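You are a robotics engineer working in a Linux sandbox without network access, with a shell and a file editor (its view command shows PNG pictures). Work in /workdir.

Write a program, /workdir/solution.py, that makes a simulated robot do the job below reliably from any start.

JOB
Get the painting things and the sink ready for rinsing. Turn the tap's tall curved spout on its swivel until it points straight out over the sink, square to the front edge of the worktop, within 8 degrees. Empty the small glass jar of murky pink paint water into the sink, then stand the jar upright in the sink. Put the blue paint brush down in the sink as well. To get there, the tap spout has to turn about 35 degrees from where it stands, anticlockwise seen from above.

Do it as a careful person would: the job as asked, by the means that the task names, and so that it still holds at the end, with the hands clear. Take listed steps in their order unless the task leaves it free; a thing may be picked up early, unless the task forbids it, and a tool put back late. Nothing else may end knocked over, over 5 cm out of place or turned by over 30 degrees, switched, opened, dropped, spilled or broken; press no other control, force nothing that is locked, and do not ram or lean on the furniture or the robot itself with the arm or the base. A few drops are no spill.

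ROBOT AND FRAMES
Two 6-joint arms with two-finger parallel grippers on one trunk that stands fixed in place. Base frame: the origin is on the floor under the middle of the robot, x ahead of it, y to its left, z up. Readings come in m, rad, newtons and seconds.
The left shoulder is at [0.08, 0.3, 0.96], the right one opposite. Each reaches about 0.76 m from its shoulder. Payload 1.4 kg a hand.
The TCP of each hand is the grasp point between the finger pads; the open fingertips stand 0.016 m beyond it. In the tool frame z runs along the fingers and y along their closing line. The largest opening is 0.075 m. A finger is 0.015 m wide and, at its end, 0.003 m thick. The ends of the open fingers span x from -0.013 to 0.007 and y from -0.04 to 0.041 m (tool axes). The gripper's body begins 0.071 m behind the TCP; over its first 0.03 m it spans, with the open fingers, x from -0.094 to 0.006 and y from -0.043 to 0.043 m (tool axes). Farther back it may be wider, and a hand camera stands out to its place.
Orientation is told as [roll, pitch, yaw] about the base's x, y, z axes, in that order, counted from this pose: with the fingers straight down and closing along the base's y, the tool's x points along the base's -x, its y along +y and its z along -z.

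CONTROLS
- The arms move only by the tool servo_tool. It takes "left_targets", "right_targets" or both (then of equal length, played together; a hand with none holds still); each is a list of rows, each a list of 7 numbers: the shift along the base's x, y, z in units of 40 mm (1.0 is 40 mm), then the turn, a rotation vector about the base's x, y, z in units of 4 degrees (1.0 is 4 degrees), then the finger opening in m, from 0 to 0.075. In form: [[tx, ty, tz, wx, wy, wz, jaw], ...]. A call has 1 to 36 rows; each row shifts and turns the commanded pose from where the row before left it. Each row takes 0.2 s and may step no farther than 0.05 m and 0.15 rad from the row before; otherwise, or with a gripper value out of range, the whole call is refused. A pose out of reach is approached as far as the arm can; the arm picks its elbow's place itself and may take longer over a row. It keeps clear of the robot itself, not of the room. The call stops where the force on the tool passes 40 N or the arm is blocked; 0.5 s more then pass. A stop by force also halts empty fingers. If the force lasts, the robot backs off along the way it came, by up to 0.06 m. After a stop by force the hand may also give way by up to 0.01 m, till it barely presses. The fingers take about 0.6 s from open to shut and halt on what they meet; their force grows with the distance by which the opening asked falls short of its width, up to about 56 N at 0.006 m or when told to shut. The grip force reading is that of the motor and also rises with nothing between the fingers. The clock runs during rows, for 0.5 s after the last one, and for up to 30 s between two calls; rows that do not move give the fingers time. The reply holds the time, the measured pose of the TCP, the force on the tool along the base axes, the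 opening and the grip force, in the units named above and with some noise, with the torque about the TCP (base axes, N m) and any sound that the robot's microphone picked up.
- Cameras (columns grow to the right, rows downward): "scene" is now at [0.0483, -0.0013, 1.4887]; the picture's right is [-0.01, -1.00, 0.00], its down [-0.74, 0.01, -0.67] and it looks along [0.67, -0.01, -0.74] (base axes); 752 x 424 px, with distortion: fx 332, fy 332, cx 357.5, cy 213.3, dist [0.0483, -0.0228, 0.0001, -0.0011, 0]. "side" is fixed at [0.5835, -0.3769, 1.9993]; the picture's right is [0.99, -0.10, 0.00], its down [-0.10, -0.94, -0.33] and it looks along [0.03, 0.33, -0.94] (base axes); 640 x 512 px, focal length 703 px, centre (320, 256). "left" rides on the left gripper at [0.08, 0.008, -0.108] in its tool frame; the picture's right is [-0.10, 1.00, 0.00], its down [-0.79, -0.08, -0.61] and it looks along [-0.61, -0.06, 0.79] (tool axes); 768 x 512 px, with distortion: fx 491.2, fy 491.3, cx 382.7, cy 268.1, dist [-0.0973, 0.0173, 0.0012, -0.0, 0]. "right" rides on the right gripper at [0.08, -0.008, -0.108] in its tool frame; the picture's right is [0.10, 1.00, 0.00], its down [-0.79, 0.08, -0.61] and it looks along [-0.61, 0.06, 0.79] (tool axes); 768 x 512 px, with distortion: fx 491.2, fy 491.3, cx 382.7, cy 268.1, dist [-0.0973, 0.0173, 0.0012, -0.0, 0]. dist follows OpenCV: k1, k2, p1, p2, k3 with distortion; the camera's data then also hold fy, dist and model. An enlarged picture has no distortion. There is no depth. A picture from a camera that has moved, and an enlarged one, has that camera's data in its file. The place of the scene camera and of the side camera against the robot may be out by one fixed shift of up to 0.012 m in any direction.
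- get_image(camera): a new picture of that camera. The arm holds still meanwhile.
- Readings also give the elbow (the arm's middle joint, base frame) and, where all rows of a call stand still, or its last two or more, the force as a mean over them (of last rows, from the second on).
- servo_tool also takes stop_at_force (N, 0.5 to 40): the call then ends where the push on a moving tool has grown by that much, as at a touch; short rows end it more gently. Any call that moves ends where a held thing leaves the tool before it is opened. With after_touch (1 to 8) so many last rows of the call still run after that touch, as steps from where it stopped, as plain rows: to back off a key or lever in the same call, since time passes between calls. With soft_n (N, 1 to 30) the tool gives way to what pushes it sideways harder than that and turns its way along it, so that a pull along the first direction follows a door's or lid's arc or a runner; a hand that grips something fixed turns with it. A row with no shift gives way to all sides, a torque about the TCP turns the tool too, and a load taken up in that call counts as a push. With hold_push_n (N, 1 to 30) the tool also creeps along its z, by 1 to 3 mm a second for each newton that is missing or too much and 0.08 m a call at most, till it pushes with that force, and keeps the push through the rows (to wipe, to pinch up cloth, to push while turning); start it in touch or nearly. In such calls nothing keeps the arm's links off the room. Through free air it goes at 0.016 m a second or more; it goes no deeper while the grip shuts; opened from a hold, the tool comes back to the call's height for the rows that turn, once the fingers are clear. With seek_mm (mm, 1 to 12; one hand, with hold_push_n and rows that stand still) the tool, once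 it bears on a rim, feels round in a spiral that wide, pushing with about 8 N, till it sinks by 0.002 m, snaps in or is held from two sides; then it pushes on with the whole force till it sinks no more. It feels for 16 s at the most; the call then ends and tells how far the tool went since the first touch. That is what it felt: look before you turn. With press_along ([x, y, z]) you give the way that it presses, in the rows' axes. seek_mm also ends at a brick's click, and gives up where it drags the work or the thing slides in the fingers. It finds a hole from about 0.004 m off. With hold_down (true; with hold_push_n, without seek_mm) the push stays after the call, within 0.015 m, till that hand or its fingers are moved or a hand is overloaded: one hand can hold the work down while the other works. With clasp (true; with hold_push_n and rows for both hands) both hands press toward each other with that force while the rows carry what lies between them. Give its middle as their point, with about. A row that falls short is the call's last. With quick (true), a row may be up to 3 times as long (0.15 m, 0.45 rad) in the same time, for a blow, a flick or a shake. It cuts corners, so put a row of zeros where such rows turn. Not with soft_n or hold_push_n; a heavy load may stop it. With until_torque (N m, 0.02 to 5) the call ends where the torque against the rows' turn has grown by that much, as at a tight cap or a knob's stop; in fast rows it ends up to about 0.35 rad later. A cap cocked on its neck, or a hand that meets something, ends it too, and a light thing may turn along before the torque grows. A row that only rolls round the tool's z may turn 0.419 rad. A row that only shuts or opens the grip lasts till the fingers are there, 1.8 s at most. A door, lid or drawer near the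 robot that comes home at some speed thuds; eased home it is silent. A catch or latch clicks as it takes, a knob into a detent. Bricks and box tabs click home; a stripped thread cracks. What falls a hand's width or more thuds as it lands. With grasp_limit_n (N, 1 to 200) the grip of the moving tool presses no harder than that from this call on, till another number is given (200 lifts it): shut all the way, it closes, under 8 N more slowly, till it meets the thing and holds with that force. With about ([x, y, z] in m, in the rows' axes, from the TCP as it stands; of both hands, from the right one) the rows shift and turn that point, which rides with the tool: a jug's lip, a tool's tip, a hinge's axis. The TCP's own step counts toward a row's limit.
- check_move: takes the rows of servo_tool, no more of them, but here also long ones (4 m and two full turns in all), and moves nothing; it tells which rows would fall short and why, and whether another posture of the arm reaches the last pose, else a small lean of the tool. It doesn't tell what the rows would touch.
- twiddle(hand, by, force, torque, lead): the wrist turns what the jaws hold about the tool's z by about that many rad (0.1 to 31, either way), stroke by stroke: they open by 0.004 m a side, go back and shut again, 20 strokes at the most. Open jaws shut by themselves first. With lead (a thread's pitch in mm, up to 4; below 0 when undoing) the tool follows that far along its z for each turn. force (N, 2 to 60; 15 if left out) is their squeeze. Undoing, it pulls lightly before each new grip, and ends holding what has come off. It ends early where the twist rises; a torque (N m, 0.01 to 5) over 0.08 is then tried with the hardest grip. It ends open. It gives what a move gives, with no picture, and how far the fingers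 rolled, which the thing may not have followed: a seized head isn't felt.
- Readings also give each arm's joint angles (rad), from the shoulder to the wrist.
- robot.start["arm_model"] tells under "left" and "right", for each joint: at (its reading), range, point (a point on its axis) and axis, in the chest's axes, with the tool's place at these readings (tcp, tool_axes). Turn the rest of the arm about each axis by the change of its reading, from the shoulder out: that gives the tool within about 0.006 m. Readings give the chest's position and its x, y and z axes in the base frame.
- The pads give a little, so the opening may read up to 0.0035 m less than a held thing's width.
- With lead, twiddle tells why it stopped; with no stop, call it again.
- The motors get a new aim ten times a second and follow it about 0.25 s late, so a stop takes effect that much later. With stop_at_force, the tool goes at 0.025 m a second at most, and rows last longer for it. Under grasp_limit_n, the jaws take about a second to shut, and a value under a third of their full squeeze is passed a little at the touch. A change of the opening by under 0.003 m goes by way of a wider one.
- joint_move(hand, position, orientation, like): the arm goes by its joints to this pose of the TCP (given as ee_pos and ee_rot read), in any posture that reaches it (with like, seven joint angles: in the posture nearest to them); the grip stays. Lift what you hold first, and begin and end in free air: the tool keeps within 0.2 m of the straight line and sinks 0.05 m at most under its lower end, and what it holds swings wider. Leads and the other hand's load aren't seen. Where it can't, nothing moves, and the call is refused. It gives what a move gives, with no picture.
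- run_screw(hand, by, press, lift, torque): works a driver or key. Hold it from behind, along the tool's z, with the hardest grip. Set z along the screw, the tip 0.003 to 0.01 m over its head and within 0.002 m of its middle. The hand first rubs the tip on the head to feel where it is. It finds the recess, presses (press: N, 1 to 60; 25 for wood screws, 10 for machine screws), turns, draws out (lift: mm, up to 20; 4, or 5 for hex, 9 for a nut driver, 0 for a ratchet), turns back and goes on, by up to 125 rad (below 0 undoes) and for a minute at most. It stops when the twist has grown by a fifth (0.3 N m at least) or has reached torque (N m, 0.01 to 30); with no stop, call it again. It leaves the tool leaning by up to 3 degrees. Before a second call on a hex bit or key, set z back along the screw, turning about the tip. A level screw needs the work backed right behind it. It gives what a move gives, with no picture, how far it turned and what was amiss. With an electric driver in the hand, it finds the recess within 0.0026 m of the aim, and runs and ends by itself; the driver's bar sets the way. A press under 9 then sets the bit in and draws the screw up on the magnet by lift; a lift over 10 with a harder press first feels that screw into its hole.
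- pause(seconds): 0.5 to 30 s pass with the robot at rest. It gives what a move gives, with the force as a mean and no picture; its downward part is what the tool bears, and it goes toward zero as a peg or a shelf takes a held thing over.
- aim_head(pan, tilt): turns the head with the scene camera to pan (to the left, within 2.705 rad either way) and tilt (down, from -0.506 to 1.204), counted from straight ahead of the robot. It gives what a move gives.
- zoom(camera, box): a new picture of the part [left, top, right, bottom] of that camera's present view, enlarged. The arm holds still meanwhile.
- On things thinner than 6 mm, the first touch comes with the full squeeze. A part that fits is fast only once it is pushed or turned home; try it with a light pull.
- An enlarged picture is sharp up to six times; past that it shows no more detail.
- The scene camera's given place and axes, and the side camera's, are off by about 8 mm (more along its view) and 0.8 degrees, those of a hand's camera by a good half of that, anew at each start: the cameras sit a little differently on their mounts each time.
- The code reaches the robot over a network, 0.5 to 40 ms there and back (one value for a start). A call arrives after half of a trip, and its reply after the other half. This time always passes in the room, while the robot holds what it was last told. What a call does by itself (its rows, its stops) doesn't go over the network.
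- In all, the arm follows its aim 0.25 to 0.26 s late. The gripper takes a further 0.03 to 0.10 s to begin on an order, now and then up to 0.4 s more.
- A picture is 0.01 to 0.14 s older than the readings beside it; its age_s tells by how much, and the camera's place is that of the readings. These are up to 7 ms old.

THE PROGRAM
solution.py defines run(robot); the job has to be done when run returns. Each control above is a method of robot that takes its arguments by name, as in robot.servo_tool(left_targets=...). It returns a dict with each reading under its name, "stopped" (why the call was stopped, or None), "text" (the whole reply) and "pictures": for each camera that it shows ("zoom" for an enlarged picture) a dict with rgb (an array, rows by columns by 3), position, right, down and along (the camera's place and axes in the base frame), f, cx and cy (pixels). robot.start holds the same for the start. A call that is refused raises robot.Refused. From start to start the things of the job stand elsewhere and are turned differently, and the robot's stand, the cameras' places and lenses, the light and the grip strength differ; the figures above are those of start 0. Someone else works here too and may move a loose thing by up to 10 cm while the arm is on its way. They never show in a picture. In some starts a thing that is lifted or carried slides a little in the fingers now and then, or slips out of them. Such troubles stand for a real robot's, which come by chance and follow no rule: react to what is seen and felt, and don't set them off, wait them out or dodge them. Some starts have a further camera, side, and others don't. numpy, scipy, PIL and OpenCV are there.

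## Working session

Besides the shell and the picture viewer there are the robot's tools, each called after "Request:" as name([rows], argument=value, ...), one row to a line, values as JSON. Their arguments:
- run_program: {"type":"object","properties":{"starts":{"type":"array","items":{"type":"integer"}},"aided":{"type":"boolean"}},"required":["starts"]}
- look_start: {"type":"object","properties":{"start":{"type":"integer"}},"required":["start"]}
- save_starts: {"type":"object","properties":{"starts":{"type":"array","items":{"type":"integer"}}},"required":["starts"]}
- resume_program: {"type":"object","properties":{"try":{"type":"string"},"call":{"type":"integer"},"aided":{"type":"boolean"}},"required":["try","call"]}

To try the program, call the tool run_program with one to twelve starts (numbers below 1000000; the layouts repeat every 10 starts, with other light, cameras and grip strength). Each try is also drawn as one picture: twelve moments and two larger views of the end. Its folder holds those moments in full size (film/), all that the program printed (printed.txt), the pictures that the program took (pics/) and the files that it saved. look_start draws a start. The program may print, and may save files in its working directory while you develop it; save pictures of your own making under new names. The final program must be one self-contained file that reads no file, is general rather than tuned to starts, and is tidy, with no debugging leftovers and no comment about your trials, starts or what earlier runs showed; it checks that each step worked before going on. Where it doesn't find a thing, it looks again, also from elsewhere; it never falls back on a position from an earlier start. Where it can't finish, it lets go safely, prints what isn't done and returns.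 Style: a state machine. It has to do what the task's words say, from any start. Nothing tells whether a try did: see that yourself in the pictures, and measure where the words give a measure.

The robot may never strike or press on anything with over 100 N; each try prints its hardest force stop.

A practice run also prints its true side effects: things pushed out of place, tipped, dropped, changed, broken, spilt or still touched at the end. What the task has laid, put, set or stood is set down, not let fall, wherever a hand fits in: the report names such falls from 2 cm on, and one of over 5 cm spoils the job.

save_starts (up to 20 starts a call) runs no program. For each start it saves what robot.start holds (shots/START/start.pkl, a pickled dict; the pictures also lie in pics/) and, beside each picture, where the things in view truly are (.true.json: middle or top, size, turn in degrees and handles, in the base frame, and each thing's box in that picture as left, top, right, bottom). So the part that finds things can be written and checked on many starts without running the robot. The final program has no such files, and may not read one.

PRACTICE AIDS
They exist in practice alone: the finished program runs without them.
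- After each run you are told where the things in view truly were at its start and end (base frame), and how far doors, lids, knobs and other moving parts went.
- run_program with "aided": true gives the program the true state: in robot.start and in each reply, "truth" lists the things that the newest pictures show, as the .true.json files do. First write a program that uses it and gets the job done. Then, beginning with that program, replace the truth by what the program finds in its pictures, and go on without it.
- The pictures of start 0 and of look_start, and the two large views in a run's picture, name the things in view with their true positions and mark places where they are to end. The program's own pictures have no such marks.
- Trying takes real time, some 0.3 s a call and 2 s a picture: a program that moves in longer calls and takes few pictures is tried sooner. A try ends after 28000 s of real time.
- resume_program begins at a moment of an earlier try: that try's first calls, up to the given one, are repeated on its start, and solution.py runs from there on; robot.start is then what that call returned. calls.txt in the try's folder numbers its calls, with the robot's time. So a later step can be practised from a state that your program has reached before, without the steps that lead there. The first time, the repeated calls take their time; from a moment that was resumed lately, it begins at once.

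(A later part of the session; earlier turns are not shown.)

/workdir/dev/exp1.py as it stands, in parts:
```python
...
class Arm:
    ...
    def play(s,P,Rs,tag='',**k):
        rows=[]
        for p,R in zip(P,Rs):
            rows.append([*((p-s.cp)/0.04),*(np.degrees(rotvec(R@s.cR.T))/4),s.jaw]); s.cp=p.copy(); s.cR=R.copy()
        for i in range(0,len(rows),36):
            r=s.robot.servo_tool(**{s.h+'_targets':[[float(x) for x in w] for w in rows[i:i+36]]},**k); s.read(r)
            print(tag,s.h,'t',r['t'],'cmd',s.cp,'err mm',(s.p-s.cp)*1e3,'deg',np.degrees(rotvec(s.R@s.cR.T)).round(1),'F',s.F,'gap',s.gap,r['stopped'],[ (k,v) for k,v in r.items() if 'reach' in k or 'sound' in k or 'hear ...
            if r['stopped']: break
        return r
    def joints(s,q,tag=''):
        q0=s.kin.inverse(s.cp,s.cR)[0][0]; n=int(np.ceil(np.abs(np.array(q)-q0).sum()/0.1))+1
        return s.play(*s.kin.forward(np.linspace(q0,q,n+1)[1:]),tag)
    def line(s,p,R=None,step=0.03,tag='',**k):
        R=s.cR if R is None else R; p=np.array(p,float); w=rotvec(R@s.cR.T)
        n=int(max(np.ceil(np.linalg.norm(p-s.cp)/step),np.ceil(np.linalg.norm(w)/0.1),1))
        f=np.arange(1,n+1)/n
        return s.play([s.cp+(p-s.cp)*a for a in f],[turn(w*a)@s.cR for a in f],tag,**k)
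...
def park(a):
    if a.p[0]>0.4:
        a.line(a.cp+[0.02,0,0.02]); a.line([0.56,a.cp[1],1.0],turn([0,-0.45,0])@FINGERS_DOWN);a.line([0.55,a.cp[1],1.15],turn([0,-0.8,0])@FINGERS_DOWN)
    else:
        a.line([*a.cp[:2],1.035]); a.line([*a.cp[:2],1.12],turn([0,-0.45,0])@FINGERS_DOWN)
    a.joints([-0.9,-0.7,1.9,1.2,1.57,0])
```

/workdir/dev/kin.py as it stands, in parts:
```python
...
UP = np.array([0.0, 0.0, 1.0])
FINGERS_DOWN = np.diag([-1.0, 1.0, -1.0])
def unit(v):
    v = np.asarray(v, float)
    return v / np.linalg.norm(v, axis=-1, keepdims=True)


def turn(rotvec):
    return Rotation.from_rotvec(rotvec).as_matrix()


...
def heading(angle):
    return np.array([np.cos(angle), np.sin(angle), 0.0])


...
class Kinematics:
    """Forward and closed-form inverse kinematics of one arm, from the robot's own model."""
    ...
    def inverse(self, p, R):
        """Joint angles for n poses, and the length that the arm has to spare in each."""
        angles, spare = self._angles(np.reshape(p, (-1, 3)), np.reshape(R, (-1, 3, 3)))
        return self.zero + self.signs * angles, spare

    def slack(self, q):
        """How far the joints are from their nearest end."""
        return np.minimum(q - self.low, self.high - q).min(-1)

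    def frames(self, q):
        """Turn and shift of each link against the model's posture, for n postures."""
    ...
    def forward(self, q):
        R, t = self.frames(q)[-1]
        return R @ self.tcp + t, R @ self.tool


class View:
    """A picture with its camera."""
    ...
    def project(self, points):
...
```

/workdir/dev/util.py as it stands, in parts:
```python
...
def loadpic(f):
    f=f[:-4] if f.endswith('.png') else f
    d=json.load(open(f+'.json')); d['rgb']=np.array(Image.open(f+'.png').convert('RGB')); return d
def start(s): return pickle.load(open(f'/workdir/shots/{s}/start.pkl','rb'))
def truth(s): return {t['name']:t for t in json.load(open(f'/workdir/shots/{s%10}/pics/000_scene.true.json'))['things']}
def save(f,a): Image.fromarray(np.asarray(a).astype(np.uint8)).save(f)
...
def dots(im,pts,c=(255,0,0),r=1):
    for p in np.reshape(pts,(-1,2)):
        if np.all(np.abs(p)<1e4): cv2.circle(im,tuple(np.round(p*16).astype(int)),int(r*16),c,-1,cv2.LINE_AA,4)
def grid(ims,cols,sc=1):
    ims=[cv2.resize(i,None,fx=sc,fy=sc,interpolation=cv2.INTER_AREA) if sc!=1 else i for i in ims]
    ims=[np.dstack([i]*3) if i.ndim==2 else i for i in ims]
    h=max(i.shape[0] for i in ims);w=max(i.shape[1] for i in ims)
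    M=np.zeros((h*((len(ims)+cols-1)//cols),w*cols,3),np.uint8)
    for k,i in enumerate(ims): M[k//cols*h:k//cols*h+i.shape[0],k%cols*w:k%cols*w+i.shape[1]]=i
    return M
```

View /workdir/v/a.png

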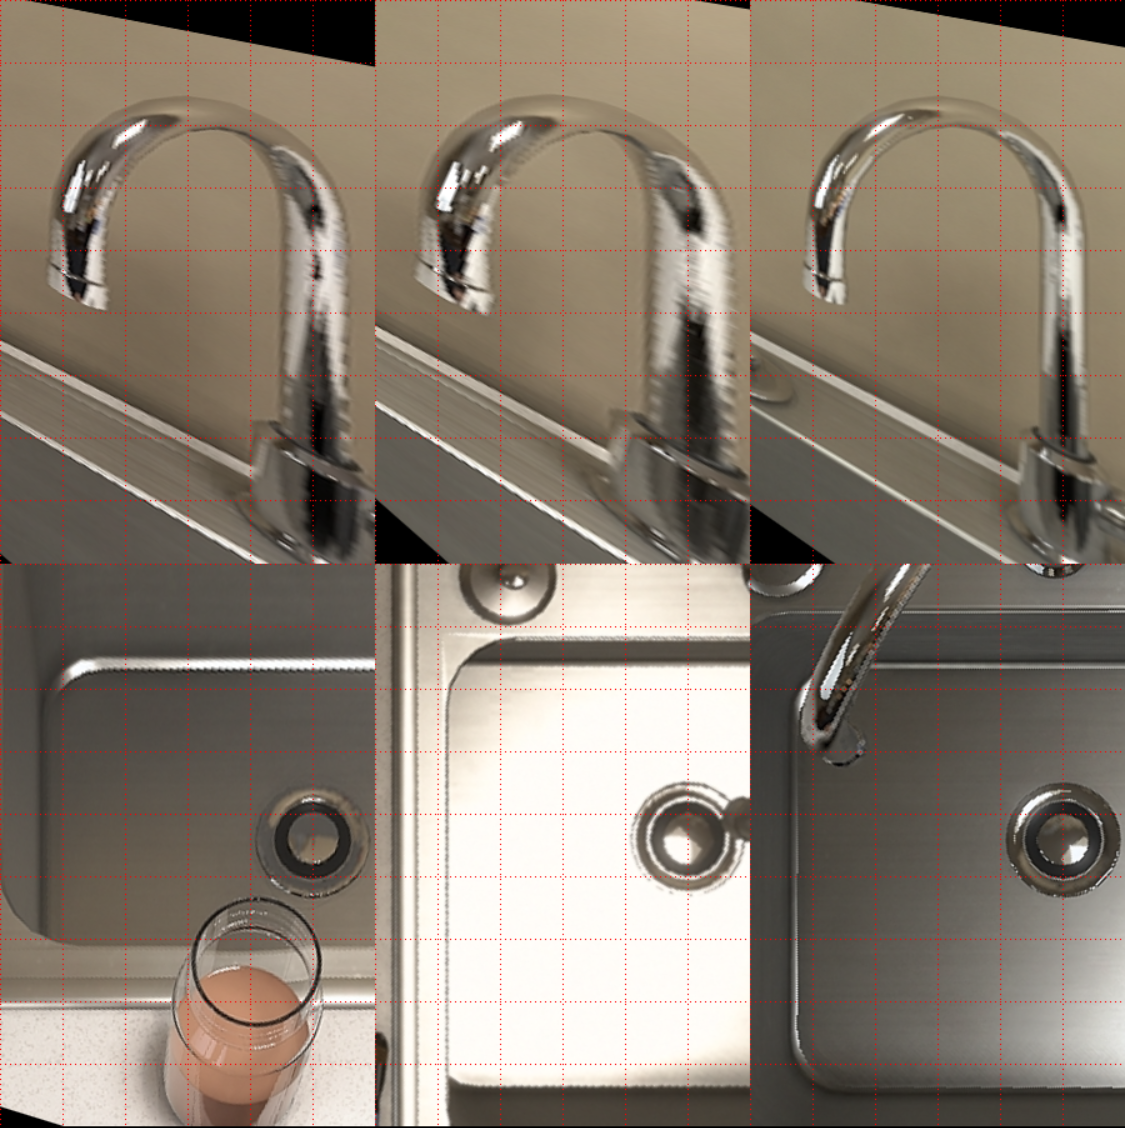

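```bash
cd /workdir/dev; cat > plan0.py <<'E'
from kin import *; from util import *
WORKTOP_Z=0.91; FLOOR_Z=0.74
def hand_balls(gap):
    balls=[(0.080,0,-0.118,0.022),(0.04,0,-0.122,0.012),(0.0,0,-0.122,0.012),(-0.044,0,-0.105,0.033)]
    for s in(1,-1):
        y=s*gap/2
        balls+=[(-0.002,y+s*0.002,0.009,0.007),(-0.007,y+s*0.003,-0.008,0.010),(-0.008,y+s*0.008,-0.03,0.013),(-0.028,y+s*0.008,-0.032,0.012),
                (-0.011,y+s*0.016,-0.058,0.018),(-0.05,y+s*0.016,-0.06,0.018),(-0.02,s*0.022,-0.078,0.022),(-0.072,s*0.022,-0.078,0.024)]
    return np.array(balls)
def body(K,q,gap=0.075,load=None):
    F=K.frames(q)
    def on(i,p): return np.einsum('nij,mj->nmi',F[i][0],np.reshape(p,(-1,3)))+F[i][1][:,None]
    _,sh,el,wr,yoke,_=K.points
    centre=K.tcp+K.tool@K.centre
    B=hand_balls(gap)
    if load is not None: B=np.vstack([B,load])
    P=[on(1,np.linspace(sh,el,4)[1:]),on(2,np.linspace(el,wr,6)[1:]),on(3,[centre,centre+1.4*(yoke-centre)]),on(5,K.tcp+B[:,:3]@K.tool.T)]
    r=np.r_[0.04,0.04,0.055,[0.036]*4,0.046,0.04,0.038,B[:,3]]
    return np.concatenate(P,1),r
def spout(angle,n=12):
    a=np.linspace(0,np.pi,n)
    r=np.r_[0,0,0,0.095*(1-np.cos(a)),0.19,0.19]; z=np.r_[1.0,1.06,1.12,1.166+0.095*np.sin(a),1.145,1.125]
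    return np.array([0.235,0,0])-r[:,None]*heading(angle)+z[:,None]*UP
def dist(P,c,angle=0):
    p=P-[c[0],c[1],0]; x,y,z=p[...,0],p[...,1],p[...,2]
    ex,ey=np.abs(x)-0.18+0.04,np.abs(y)-0.226+0.04
    inside=0.04-np.hypot(np.maximum(ex,0),np.maximum(ey,0))-np.minimum(np.maximum(ex,ey),0)
    free=np.maximum(inside,-0.3165-x); up=z-0.913
    d=np.where((free>0)&(up>0),np.hypot(free,up),np.maximum(free,up))
    d=np.minimum(d,np.minimum(z-FLOOR_Z,0.308-x))
    if angle is not None:
        for s in spout(angle): d=np.minimum(d,np.linalg.norm(p-s,axis=-1)-0.016)
    return d
def judge(K,p,R,c,angle=0,gap=0.075,load=None):
    q,spare=K.inverse(p,R); sl=K.slack(q); cl=np.full(len(q),-1.0); ok=(spare>0)&(sl>0)
    if ok.any():
        P,r=body(K,q[ok],gap,load); cl[ok]=(dist(P,c,angle)-r).min(1)
    return sl,spare,cl,q
def score(sl,spare,cl,q=None): return np.minimum(np.minimum(sl/0.1,spare/0.012),cl/0.015)
def grip(psi,alpha): return turn(np.outer(psi,UP))@turn([0,-alpha,0])@FINGERS_DOWN
d=start(0); KS={h:Kinematics(d['arm_model'][h],np.array(d['chest position'])) for h in('left','right')}
E
cat > t7.py <<'E'
from plan0 import *
import itertools
np.set_printoptions(precision=2,suppress=True,linewidth=200)
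psi=np.radians(np.arange(-180,180,10))
for s in (1,2,3,4,7):
  T=truth(s); c=T['sink bowl inside']['top']; j=np.array([*T['rinse jar']['centre'][:2],1.005]); h='left' if j[1]>0 else 'right'; K=KS[h]
  print('== start',s,h,c,j)
  for al in (-45,-30,0,20,30,45,60):
    a=np.radians(al); R=grip(psi,a)
    sc=np.min([score(*judge(K,j+dz*UP-R[:,:,2]*b,R,c)) for dz,b in((0,0),(0.03,0),(0.01,0.05))],0)
    pick=(sc.max().round(1),np.degrees(psi[sc.argmax()]).round(),(sc>1).sum())
    G=np.array(list(itertools.product(np.arange(-0.11,0.11,0.02),np.arange(-0.15,0.151,0.03),psi))); G=G[np.hypot(G[:,0]-0.03,G[:,1])>0.095]
    sc=score(*judge(K,np.c_[G[:,0]+c[0],G[:,1]+c[1],0*G[:,0]+0.835],grip(G[:,2],a),c)); k=sc.argmax()
    place=(sc[k].round(1),G[k,:2],np.degrees(G[k,2]).round(),(sc>1).sum())
    out=[]
    for zl in(0.9,0.96,1.02):
      G=np.array(list(itertools.product([-0.1,-0.05],[-0.14,-0.07,0,0.07,0.14],psi[::2],np.radians([-50,-25,0,25,50]))))
      R=grip(G[:,2],a); dirs=np.stack([np.cos(G[:,2]+G[:,3]),np.sin(G[:,2]+G[:,3]),0*G[:,0]],1)*(1 if al>=0 else -1)
      lip=np.c_[G[:,0]+c[0],G[:,1]+c[1],0*G[:,0]+zl]; sc=np.full(len(G),9.0)
      for t in(120,95,70,45):
        Q=turn(np.cross(UP,dirs)*np.radians(t)); sc=np.minimum(sc,score(*judge(K,lip-0.033*np.einsum('nij,nj->ni',Q,dirs),Q@R,c)))
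      k=sc.argmax(); out.append(f'{sc[k]:.1f} {G[k,:2]} {np.degrees(G[k,2:]).round()} n{(sc>1).sum()}')
    print(al,'pick',*pick,'| place',*place,'| pour',' / '.join(out))
E
time python3 t7.py
```

```text
== start 1 right [0.627, -0.3, 0.74] [ 0.35 -0.27  1.  ]
-45 pick 1.9 -120.0 4 | place 3.1 [-0.05  0.12] -100.0 72 | pour 2.3 [-0.05 -0.14] [-120.   25.] n10 / 2.8 [-0.05  0.  ] [120. -50.] n28 / 3.9 [-0.1  -0.14] [-120.   50.] n52
-30 pick 1.3 -120.0 2 | place 3.1 [-0.05  0.09] -100.0 94 | pour 0.3 [-0.1  -0.14] [-80.   0.] n0 / 1.8 [-0.1   0.07] [100. -25.] n10 / 3.0 [-0.05  0.07] [120. -50.] n54
0 pick -66.7 -180.0 0 | place 2.1 [-0.07  0.03] -90.0 237 | pour -66.7 [-0.1  -0.14] [-180.  -50.] n0 / -66.7 [-0.1  -0.14] [-180.  -50.] n0 / -66.7 [-0.1  -0.14] [-180.  -50.] n0
20 pick 2.3 10.0 10 | place 2.6 [-0.07 -0.03] 70.0 156 | pour -66.7 [-0.1  -0.14] [-180.  -50.] n0 / -66.7 [-0.1  -0.14] [-180.  -50.] n0 / -66.7 [-0.1  -0.14] [-180.  -50.] n0
30 pick 4.2 10.0 12 | place 3.1 [-0.05 -0.09] -70.0 244 | pour -66.7 [-0.1  -0.14] [-180.  -50.] n0 / -66.7 [-0.1  -0.14] [-180.  -50.] n0 / -66.7 [-0.1  -0.14] [-180.  -50.] n0
45 pick 5.3 -20.0 12 | place 4.1 [-0.01 -0.12] -60.0 270 | pour 1.9 [-0.05  0.14] [-60. -25.] n4 / 1.6 [-0.1  -0.07] [60. 25.] n4 / 1.2 [-0.1  0. ] [-80. -25.] n2
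60 pick 5.5 -30.0 12 | place 4.2 [-0.03 -0.09] -70.0 344 | pour 2.6 [-0.05  0.07] [-60. -25.] n14 / 2.9 [-0.05  0.14] [-20. -50.] n36 / 3.1 [-0.1   0.14] [-20. -50.] n28
== start 2 right [0.677, -0.1, 0.74] [ 0.41 -0.28  1.  ]
-45 pick 2.8 -120.0 3 | place 1.1 [-0.05 -0.15] 120.0 5 | pour 1.0 [-0.05 -0.14] [-120.   50.] n0 / 2.2 [-0.1  0. ] [140. -50.] n6 / 3.9 [-0.1  -0.14] [120. -50.] n11
-30 pick 1.7 -120.0 2 | place 1.2 [-0.05 -0.09] 130.0 4 | pour -0.9 [-0.1  -0.07] [100. -25.] n0 / 1.3 [-0.05 -0.14] [-100.   50.] n4 / 2.5 [-0.1  -0.14] [120. -50.] n11
0 pick -66.7 -180.0 0 | place 0.3 [-0.09 -0.12] -110.0 0 | pour -66.7 [-0.1  -0.14] [-180.  -50.] n0 / -66.7 [-0.1  -0.14] [-180.  -50.] n0 / -66.7 [-0.1  -0.14] [-180.  -50.] n0
20 pick 2.3 0.0 8 | place 0.6 [-0.09 -0.09] 60.0 0 | pour -66.7 [-0.1  -0.14] [-180.  -50.] n0 / -66.7 [-0.1  -0.14] [-180.  -50.] n0 / -66.7 [-0.1  -0.14] [-180.  -50.] n0
30 pick 4.7 0.0 12 | place 1.3 [-0.07 -0.06] 60.0 4 | pour -66.7 [-0.1  -0.14] [-180.  -50.] n0 / -66.7 [-0.1  -0.14] [-180.  -50.] n0 / -66.7 [-0.1  -0.14] [-180.  -50.] n0
45 pick 5.3 -30.0 13 | place 2.0 [-0.07 -0.03] 70.0 45 | pour -1.9 [-0.1  -0.14] [40. 50.] n0 / 0.5 [-0.1  -0.14] [80. 25.] n0 / 0.4 [-0.1  -0.14] [40. 50.] n0
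60 pick 5.5 -30.0 12 | place 3.1 [-0.05  0.06] 70.0 126 | pour 1.9 [-0.1   0.07] [  0. -50.] n2 / 2.9 [-0.05 -0.14] [40. 50.] n8 / 3.3 [-0.1  -0.07] [-20. -50.] n7
== start 3 right [0.677, -0.3, 0.74] [ 0.41 -0.1   1.  ]
-45 pick 2.6 150.0 2 | place 2.2 [-0.05  0.06] -110.0 20 | pour 1.0 [-0.05  0.14] [140. -50.] n0 / 2.8 [-0.05  0.  ] [120. -50.] n16 / 3.9 [-0.1  -0.07] [-120.   50.] n24
-30 pick 1.4 150.0 2 | place 1.4 [-0.05  0.09] -110.0 18 | pour -0.9 [-0.1   0.07] [100. -25.] n0 / 1.5 [-0.05  0.  ] [100. -50.] n12 / 3.0 [-0.1   0.07] [120. -50.] n22
0 pick -66.7 -180.0 0 | place 0.3 [-0.09 -0.03] -110.0 0 | pour -66.7 [-0.1  -0.14] [-180.  -50.] n0 / -66.7 [-0.1  -0.14] [-180.  -50.] n0 / -66.7 [-0.1  -0.14] [-180.  -50.] n0
20 pick 1.7 30.0 5 | place 0.8 [-0.09 -0.03] -70.0 0 | pour -66.7 [-0.1  -0.14] [-180.  -50.] n0 / -66.7 [-0.1  -0.14] [-180.  -50.] n0 / -66.7 [-0.1  -0.14] [-180.  -50.] n0
30 pick 4.6 30.0 11 | place 1.6 [-0.07  0.06] 60.0 32 | pour -66.7 [-0.1  -0.14] [-180.  -50.] n0 / -66.7 [-0.1  -0.14] [-180.  -50.] n0 / -66.7 [-0.1  -0.14] [-180.  -50.] n0
45 pick 5.3 -10.0 13 | place 2.7 [-0.01  0.09] 40.0 115 | pour 0.3 [-0.1   0.14] [-60. -25.] n0 / 0.5 [-0.1   0.07] [40. 50.] n0 / 0.5 [-0.1   0.07] [40. 50.] n0
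60 pick 5.5 -20.0 13 | place 3.8 [-0.03  0.09] 60.0 214 | pour 2.7 [-0.05 -0.07] [20. 50.] n4 / 2.6 [-0.05  0.14] [-20. -50.] n20 / 3.1 [-0.1   0.07] [40. 50.] n14
== start 4 left [0.677, 0.0, 0.74] [0.4  0.13 1.  ]
-45 pick 2.1 -150.0 4 | place 0.5 [-0.09  0.  ] 90.0 0 | pour 0.9 [-0.05  0.  ] [-160.   50.] n0 / 1.4 [-0.1  0. ] [-160.   50.] n1 / 3.2 [-0.1   0.14] [100. -50.] n5
-30 pick 1.7 -150.0 2 | place 0.6 [-0.05  0.12] -140.0 0 | pour -1.4 [-0.1   0.14] [ 80. -25.] n0 / 1.0 [-0.05  0.14] [100. -50.] n1 / 2.3 [-0.1   0.14] [100. -50.] n4
0 pick -66.7 -180.0 0 | place -0.6 [-0.11  0.12] 100.0 0 | pour -66.7 [-0.1  -0.14] [-180.  -50.] n0 / -66.7 [-0.1  -0.14] [-180.  -50.] n0 / -66.7 [-0.1  -0.14] [-180.  -50.] n0
20 pick 2.0 -30.0 8 | place -0.1 [-0.11  0.09] -70.0 0 | pour -66.7 [-0.1  -0.14] [-180.  -50.] n0 / -66.7 [-0.1  -0.14] [-180.  -50.] n0 / -66.7 [-0.1  -0.14] [-180.  -50.] n0
30 pick 4.7 -30.0 12 | place 0.4 [-0.07  0.09] -50.0 0 | pour -66.7 [-0.1  -0.14] [-180.  -50.] n0 / -66.7 [-0.1  -0.14] [-180.  -50.] n0 / -66.7 [-0.1  -0.14] [-180.  -50.] n0
45 pick 5.3 -60.0 13 | place 1.8 [-0.01  0.09] -30.0 14 | pour -3.3 [-0.1   0.14] [60. 25.] n0 / -66.7 [-0.1  -0.14] [-180.  -50.] n0 / -66.7 [-0.1  -0.14] [-180.  -50.] n0
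60 pick 5.5 -40.0 13 | place 2.7 [0.03 0.12] 10.0 51 | pour 0.6 [-0.1  -0.07] [ 0. 50.] n0 / 1.2 [-0.05  0.07] [-60. -50.] n1 / 2.3 [-0.1   0.14] [20. 50.] n3
== start 7 right [0.677, 0.0, 0.74] [ 0.4  -0.12  1.  ]
-45 pick 2.4 150.0 3 | place 0.5 [-0.09  0.  ] -90.0 0 | pour 0.9 [-0.05  0.  ] [160. -50.] n0 / 1.4 [-0.1  0. ] [160. -50.] n1 / 3.2 [-0.1  -0.14] [-100.   50.] n5
-30 pick 1.7 150.0 2 | place 0.6 [-0.05 -0.12] 140.0 0 | pour -1.4 [-0.1  -0.14] [-80.  25.] n0 / 1.0 [-0.05 -0.14] [-100.   50.] n1 / 2.3 [-0.1  -0.14] [-100.   50.] n4
0 pick -66.7 -180.0 0 | place -0.6 [-0.11 -0.12] -100.0 0 | pour -66.7 [-0.1  -0.14] [-180.  -50.] n0 / -66.7 [-0.1  -0.14] [-180.  -50.] n0 / -66.7 [-0.1  -0.14] [-180.  -50.] n0
20 pick 1.9 30.0 7 | place -0.1 [-0.11 -0.09] 70.0 0 | pour -66.7 [-0.1  -0.14] [-180.  -50.] n0 / -66.7 [-0.1  -0.14] [-180.  -50.] n0 / -66.7 [-0.1  -0.14] [-180.  -50.] n0
30 pick 4.7 30.0 11 | place 0.4 [-0.07 -0.09] 50.0 0 | pour -66.7 [-0.1  -0.14] [-180.  -50.] n0 / -66.7 [-0.1  -0.14] [-180.  -50.] n0 / -66.7 [-0.1  -0.14] [-180.  -50.] n0
45 pick 5.3 -10.0 13 | place 1.8 [-0.01 -0.09] 30.0 14 | pour -3.3 [-0.1  -0.14] [-60. -25.] n0 / -66.7 [-0.1  -0.14] [-180.  -50.] n0 / -66.7 [-0.1  -0.14] [-180.  -50.] n0
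60 pick 5.5 -20.0 13 | place 2.7 [ 0.03 -0.12] -10.0 51 | pour 0.6 [-0.1   0.07] [  0. -50.] n0 / 1.2 [-0.05 -0.07] [60. 50.] n1 / 2.3 [-0.1  -0.14] [-20. -50.] n3
real	0m1.514s
user	0m1.647s
sys	0m0.064s
```

```bash
cd /workdir; cat > dev/run2.py <<'E'
def run(robot):
    T={t['name']:t for t in robot.start['truth']}
    L,R=Arm(robot,'left'),Arm(robot,'right')
    j=np.array([*T['rinse jar']['centre'][:2],1.005]); A=L if j[1]>0 else R
    park(A)
    c=np.array(T['sink bowl']['centre']); log=[]
    psi=np.arctan2(j[1]-A.kin.base[1],j[0]-A.kin.base[0])
    first=True
    for al,back,up in((20,0.0,0.08),(40,0.05,0.07),(62,0.06,0.06),(62,0.06,0.03),(62,0.0,0.035)):
        Rg=turn(psi*UP)@turn([0,-np.radians(al),0])@FINGERS_DOWN; p=j-back*heading(psi)+up*UP
        if first: A.joints(A.kin.inverse(p,Rg)[0][0]); first=False
        else: A.line(p,Rg)
        robot.get_image(camera=A.h); log.append((A.h,A.p,A.R,A.q))
    pickle.dump(log,open('log.pkl','wb'))
E
cat dev/kin.py dev/exp1.py dev/run2.py | sed 's/^            print(tag,s.h/            if tag: print(tag,s.h/' > solution.py
```

```text
(no output)
```

Request:
run_program(starts=[0,4,7], aided=true)

```text
start 0: the program ran to its end; ended at 22 s after 14 calls; force stops 0; side effects: rinse jar is still touched; picture: runs/004_start0/film.png
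truly, at the start (base frame, m): tap spout middle [0.848, -0.155, 1.182], turned to -35.0 degrees (shut 0.0, open 60.0); rinse jar middle [0.409, -0.11, 0.958], turned 170.0 degrees; sink bowl middle [0.679, -0.2, 0.752], turned -90.0 degrees; sink bowl inside top [0.677, -0.2, 0.74], turned -90.0 degrees; blue wash brush middle [0.404, 0.121, 0.914], turned -69.0 degrees; mug middle [0.6, 0.391, 0.957], turned -60.0 degrees; cupboard door middle [0.411, 0.528, 0.515], turned to 0.0 degrees (shut 0.0, open 94.0)
truly, at the end (base frame, m): tap spout middle [0.848, -0.155, 1.182], turned to -35.0 degrees (shut 0.0, open 60.0); rinse jar middle [0.414, -0.111, 0.958], turned 165.0 degrees; sink bowl middle [0.679, -0.2, 0.752], turned -90.0 degrees; sink bowl inside top [0.677, -0.2, 0.74], turned -90.0 degrees; blue wash brush middle [0.404, 0.121, 0.914], turned -69.0 degrees; mug middle [0.6, 0.391, 0.957], turned -60.0 degrees; cupboard door middle [0.411, 0.528, 0.515], turned to 0.0 degrees (shut 0.0, open 94.0)
truly, parts that move: tap spout turns from 0 (shut) to 60 (open) degrees: -35 at the start, -35 to -35 on the way, -35 at the end; cupboard door turns from 0 (shut) to 94 (open) degrees: 0 at the start, 0 to 0 on the way, 0 at the end

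start 4: the program ran to its end; ended at 22 s after 14 calls; force stops 0; side effects: none; picture: runs/004_start4/film.png
truly, at the start (base frame, m): tap spout middle [0.848, 0.045, 1.182], turned to -35.0 degrees (shut 0.0, open 60.0); rinse jar middle [0.401, 0.133, 0.958], turned 176.0 degrees; sink bowl middle [0.679, 0.0, 0.752], turned -90.0 degrees; sink bowl inside top [0.677, 0.0, 0.74], turned -90.0 degrees; blue wash brush middle [0.526, 0.372, 0.914], turned 18.0 degrees
truly, at the end (base frame, m): tap spout middle [0.848, 0.045, 1.182], turned to -35.0 degrees (shut 0.0, open 60.0); rinse jar middle [0.401, 0.133, 0.958], turned 176.0 degrees; sink bowl middle [0.679, 0.0, 0.752], turned -90.0 degrees; sink bowl inside top [0.677, 0.0, 0.74], turned -90.0 degrees; blue wash brush middle [0.526, 0.372, 0.914], turned 18.0 degrees
truly, parts that move: tap spout turns from 0 (shut) to 60 (open) degrees: -35 at the start, -35 to -35 on the way, -35 at the end

start 7: the program ran to its end; ended at 22 s after 14 calls; force stops 0; side effects: none; picture: runs/004_start7/film.png
truly, at the start (base frame, m): tap spout middle [0.848, 0.045, 1.182], turned to -35.0 degrees (shut 0.0, open 60.0); rinse jar middle [0.404, -0.12, 0.958], turned 33.0 degrees; sink bowl middle [0.679, 0.0, 0.752], turned -90.0 degrees; sink bowl inside top [0.677, 0.0, 0.74], turned -90.0 degrees; blue wash brush middle [0.401, 0.04, 0.914], turned -74.0 degrees; mug middle [0.6, 0.41, 0.957], turned -60.0 degrees
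truly, at the end (base frame, m): tap spout middle [0.848, 0.045, 1.182], turned to -35.0 degrees (shut 0.0, open 60.0); rinse jar middle [0.414, -0.12, 0.958], turned 23.0 degrees; sink bowl middle [0.679, 0.0, 0.752], turned -90.0 degrees; sink bowl inside top [0.677, 0.0, 0.74], turned -90.0 degrees; blue wash brush middle [0.401, 0.04, 0.914], turned -74.0 degrees; mug middle [0.6, 0.41, 0.957], turned -60.0 degrees
truly, parts that move: tap spout turns from 0 (shut) to 60 (open) degrees: -35 at the start, -35 to -35 on the way, -35 at the end
```

```bash
cd /workdir/dev; cat > t8.py <<'E'
from see import *; from util import *
import glob
ims=[]
for s in (0,4,7):
    fs=[f for f in sorted(glob.glob(f'../runs/004_start{s}/pics/*.png')) if '000_' not in f]
    j=truth(s)['rinse jar']['centre']; a=np.linspace(0,2*np.pi,37)
    for f in fs:
        v=View(loadpic(f)); im=v.rgb.copy()
        dots(im,v.project(np.c_[j[0]+0.0325*np.cos(a),j[1]+0.0325*np.sin(a),1.005+0*a]),(0,255,0),1.6)
        ims.append(im)
ims=[ims[k*5+i] for i in range(5) for k in range(3)]
save('../v/a.png',grid(ims,3,0.62))
E
python3 t8.py
```

```text
(no output)
```

View /workdir/v/a.png

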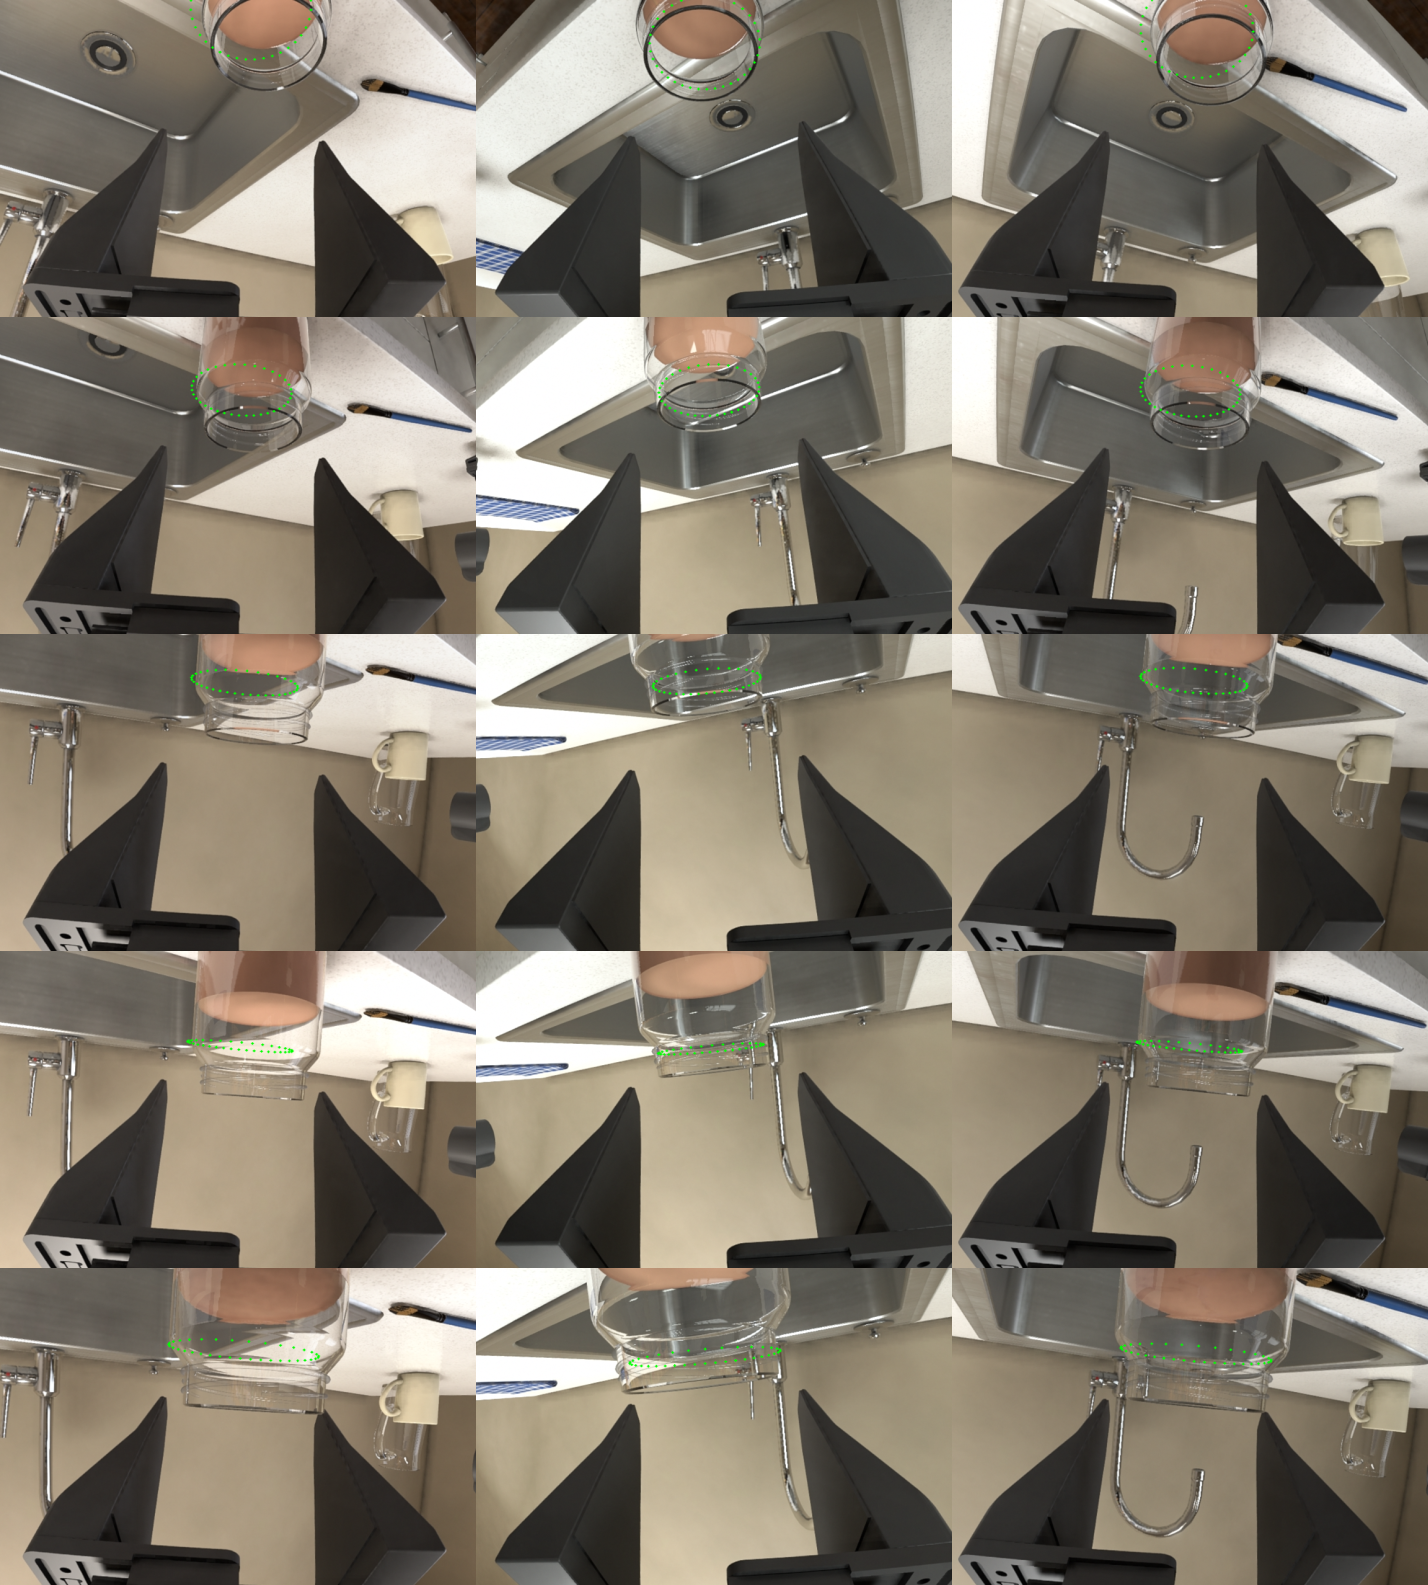

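```bash
cd /workdir; cat > dev/run3.py <<'E'
def run(robot):
    T={t['name']:t for t in robot.start['truth']}
    L,R=Arm(robot,'left'),Arm(robot,'right'); park(L); park(R)
    c=np.array(T['sink bowl inside']['top']); log=[]; rng=np.random.default_rng(1)
    robot.aim_head(pan=-0.1,tilt=0.75); robot.get_image(camera='scene')
    for A in (L,R):
        K=A.kin; home=K.inverse(A.cp,A.cR)[0][0]
        def free(q):
            P,r=body(K,q); return ((dist(P,c,np.radians(-35))-r).min(1)>0.06)&((P[:,3:,2]-r[3:]).min(1)>1.06)&(np.abs(P[:,:,1]).max(1)<0.6)&((np.where((P[...,0]>0.5)&(P[...,1]>0.3),P[...,2],2)).min(1)>1.2)&(P[:,7:,0].min(1)>0.0)
        q=rng.uniform([-0.5,-0.8,0.6,-1.3,0.5,-1.8],[0.8,1.2,2.7,1.4,2.6,1.8],(20000,6))
        p,Rr=K.forward(q); cam=p+Rr@[0.08,0,-0.108]; look=Rr@unit([-0.42,0,0.9]); to=unit([c[0]-0.03,c[1],0.91]-cam)
        ok=((look*to).sum(1)>np.cos(0.22))&(cam[:,2]>1.13)&(p[:,0]>0.25)&(cam[:,0]>0.2)&(np.linalg.norm([c[0],c[1],0.91]-cam,axis=1)>0.36)
        q=q[ok]; q=q[free(q)]; cur=home; n=0; trail=[]
        for g in q:
            if np.abs(g-cur).sum()<5 and free(np.linspace(cur,g,20)[3:]).all():
                r=A.joints(g); cur=g; trail.append(g)
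                if r['stopped'] or any('reach' in k for k in r): print(r['text']); return
                pic=robot.get_image(camera=A.h)['pictures'][A.h]; log.append((A.h,A.q,A.p,A.R,pic)); n+=1
                if n>=14 and free(np.linspace(cur,home,20)[:-3]).all(): break
        A.joints(home); print(A.h,n,len(q))
    pickle.dump(log,open('log.pkl','wb'))
E
(cat dev/kin.py dev/exp1.py; sed -n '2,$p' dev/plan0.py | grep -v "^d=start"; cat dev/run3.py) | sed 's/^            print(tag,s.h/            if tag: print(tag,s.h/' > solution.py
```

```text
(no output)
```

Request:
run_program(starts=[0,4,7,12,13,15], aided=true)

```text
start 0: the program ran to its end; ended at 237 s after 77 calls; force stops 0; side effects: none; picture: runs/005_start0/film.png
truly, at the start (base frame, m): tap spout middle [0.848, -0.155, 1.182], turned to -35.0 degrees (shut 0.0, open 60.0); rinse jar middle [0.409, -0.11, 0.958], turned 170.0 degrees; sink bowl middle [0.679, -0.2, 0.752], turned -90.0 degrees; sink bowl inside top [0.677, -0.2, 0.74], turned -90.0 degrees; blue wash brush middle [0.404, 0.121, 0.914], turned -69.0 degrees; mug middle [0.6, 0.391, 0.957], turned -60.0 degrees; cupboard door middle [0.411, 0.528, 0.515], turned to 0.0 degrees (shut 0.0, open 94.0)
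truly, at the end (base frame, m): tap spout middle [0.848, -0.155, 1.182], turned to -35.0 degrees (shut 0.0, open 60.0); rinse jar middle [0.409, -0.11, 0.958], turned 170.0 degrees; sink bowl middle [0.679, -0.2, 0.752], turned -90.0 degrees; sink bowl inside top [0.677, -0.2, 0.74], turned -90.0 degrees; blue wash brush middle [0.404, 0.121, 0.914], turned -69.0 degrees
truly, parts that move: tap spout turns from 0 (shut) to 60 (open) degrees: -35 at the start, -35 to -35 on the way, -35 at the end; cupboard door turns from 0 (shut) to 94 (open) degrees: 0 at the start, 0 to 0 on the way, 0 at the end; tap lever turns from 0 (shut) to 40 (open) degrees: 0 at the start, 0 to 0 on the way, 0 at the end
left 14 42
right 14 32

start 4: the program ran to its end; ended at 236 s after 77 calls; force stops 0; side effects: none; picture: runs/005_start4/film.png
truly, at the start (base frame, m): tap spout middle [0.848, 0.045, 1.182], turned to -35.0 degrees (shut 0.0, open 60.0); rinse jar middle [0.401, 0.133, 0.958], turned 176.0 degrees; sink bowl middle [0.679, 0.0, 0.752], turned -90.0 degrees; sink bowl inside top [0.677, 0.0, 0.74], turned -90.0 degrees; blue wash brush middle [0.526, 0.372, 0.914], turned 18.0 degrees
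truly, at the end (base frame, m): tap spout middle [0.848, 0.045, 1.182], turned to -35.0 degrees (shut 0.0, open 60.0); rinse jar middle [0.401, 0.133, 0.958], turned 176.0 degrees; sink bowl middle [0.679, 0.0, 0.752], turned -90.0 degrees; sink bowl inside top [0.677, 0.0, 0.74], turned -90.0 degrees; blue wash brush middle [0.526, 0.372, 0.914], turned 18.0 degrees
truly, parts that move: tap spout turns from 0 (shut) to 60 (open) degrees: -35 at the start, -35 to -35 on the way, -35 at the end
left 14 37
right 14 35

start 7: the program ran to its end; ended at 235 s after 77 calls; force stops 0; side effects: none; picture: runs/005_start7/film.png
truly, at the start (base frame, m): tap spout middle [0.848, 0.045, 1.182], turned to -35.0 degrees (shut 0.0, open 60.0); rinse jar middle [0.404, -0.12, 0.958], turned 33.0 degrees; sink bowl middle [0.679, 0.0, 0.752], turned -90.0 degrees; sink bowl inside top [0.677, 0.0, 0.74], turned -90.0 degrees; blue wash brush middle [0.401, 0.04, 0.914], turned -74.0 degrees; mug middle [0.6, 0.41, 0.957], turned -60.0 degrees
truly, at the end (base frame, m): tap spout middle [0.848, 0.045, 1.182], turned to -35.0 degrees (shut 0.0, open 60.0); rinse jar middle [0.404, -0.12, 0.958], turned 33.0 degrees; sink bowl middle [0.679, 0.0, 0.752], turned -90.0 degrees; sink bowl inside top [0.677, 0.0, 0.74], turned -90.0 degrees; blue wash brush middle [0.401, 0.04, 0.914], turned -74.0 degrees; mug middle [0.6, 0.41, 0.957], turned -60.0 degrees
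truly, parts that move: tap spout turns from 0 (shut) to 60 (open) degrees: -35 at the start, -35 to -35 on the way, -35 at the end
left 14 37
right 14 35

start 12: the program ran to its end; ended at 237 s after 77 calls; force stops 0; side effects: none; picture: runs/005_start12/film.png
truly, at the start (base frame, m): tap spout middle [0.848, -0.055, 1.182], turned to -35.0 degrees (shut 0.0, open 60.0); rinse jar middle [0.409, -0.279, 0.958], turned -83.0 degrees; sink bowl middle [0.679, -0.1, 0.752], turned -90.0 degrees; sink bowl inside top [0.677, -0.1, 0.74], turned -90.0 degrees; blue wash brush middle [0.413, -0.124, 0.914], turned -79.0 degrees; mug middle [0.6, 0.261, 0.957], turned -60.0 degrees; water jug middle [0.7, 0.411, 1.015], turned -90.0 degrees
truly, at the end (base frame, m): tap spout middle [0.848, -0.055, 1.182], turned to -35.0 degrees (shut 0.0, open 60.0); rinse jar middle [0.409, -0.279, 0.958], turned -83.0 degrees; sink bowl middle [0.679, -0.1, 0.752], turned -90.0 degrees; sink bowl inside top [0.677, -0.1, 0.74], turned -90.0 degrees; blue wash brush middle [0.413, -0.124, 0.914], turned -79.0 degrees
truly, parts that move: tap spout turns from 0 (shut) to 60 (open) degrees: -35 at the start, -35 to -35 on the way, -35 at the end
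left 14 41
right 14 34

start 13: the program ran to its end; ended at 244 s after 78 calls; force stops 0; side effects: none; picture: runs/005_start13/film.png
truly, at the start (base frame, m): tap spout middle [0.848, -0.255, 1.182], turned to -35.0 degrees (shut 0.0, open 60.0); rinse jar middle [0.41, -0.103, 0.958], turned 41.0 degrees; sink bowl middle [0.679, -0.3, 0.752], turned -90.0 degrees; sink bowl inside top [0.677, -0.3, 0.74], turned -90.0 degrees; blue wash brush middle [0.551, 0.075, 0.914], turned 57.0 degrees; mug middle [0.6, 0.404, 0.957], turned -60.0 degrees; cupboard door middle [0.411, 0.428, 0.515], turned to 0.0 degrees (shut 0.0, open 94.0)
truly, at the end (base frame, m): tap spout middle [0.848, -0.255, 1.182], turned to -35.0 degrees (shut 0.0, open 60.0); rinse jar middle [0.41, -0.103, 0.958], turned 41.0 degrees; sink bowl middle [0.679, -0.3, 0.752], turned -90.0 degrees; sink bowl inside top [0.677, -0.3, 0.74], turned -90.0 degrees; blue wash brush middle [0.551, 0.075, 0.914], turned 57.0 degrees
truly, parts that move: tap spout turns from 0 (shut) to 60 (open) degrees: -35 at the start, -35 to -35 on the way, -35 at the end; cupboard door turns from 0 (shut) to 94 (open) degrees: 0 at the start, 0 to 0 on the way, 0 at the end
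left 14 47
right 14 29

start 15: the program ran to its end; ended at 237 s after 77 calls; force stops 0; side effects: none; picture: runs/005_start15/film.png
truly, at the start (base frame, m): tap spout middle [0.848, -0.055, 1.182], turned to -35.0 degrees (shut 0.0, open 60.0); rinse jar middle [0.406, -0.089, 0.958], turned 104.0 degrees; sink bowl middle [0.679, -0.1, 0.752], turned -90.0 degrees; sink bowl inside top [0.677, -0.1, 0.74], turned -90.0 degrees; blue wash brush middle [0.436, 0.225, 0.914], turned 179.0 degrees; mug middle [0.6, 0.519, 0.957], turned -60.0 degrees
truly, at the end (base frame, m): tap spout middle [0.848, -0.055, 1.182], turned to -35.0 degrees (shut 0.0, open 60.0); rinse jar middle [0.406, -0.089, 0.958], turned 104.0 degrees; sink bowl middle [0.679, -0.1, 0.752], turned -90.0 degrees; sink bowl inside top [0.677, -0.1, 0.74], turned -90.0 degrees; blue wash brush middle [0.436, 0.225, 0.914], turned 179.0 degrees; mug middle [0.6, 0.519, 0.957], turned -60.0 degrees
truly, parts that move: tap spout turns from 0 (shut) to 60 (open) degrees: -35 at the start, -35 to -35 on the way, -35 at the end
left 14 41
right 14 34
```

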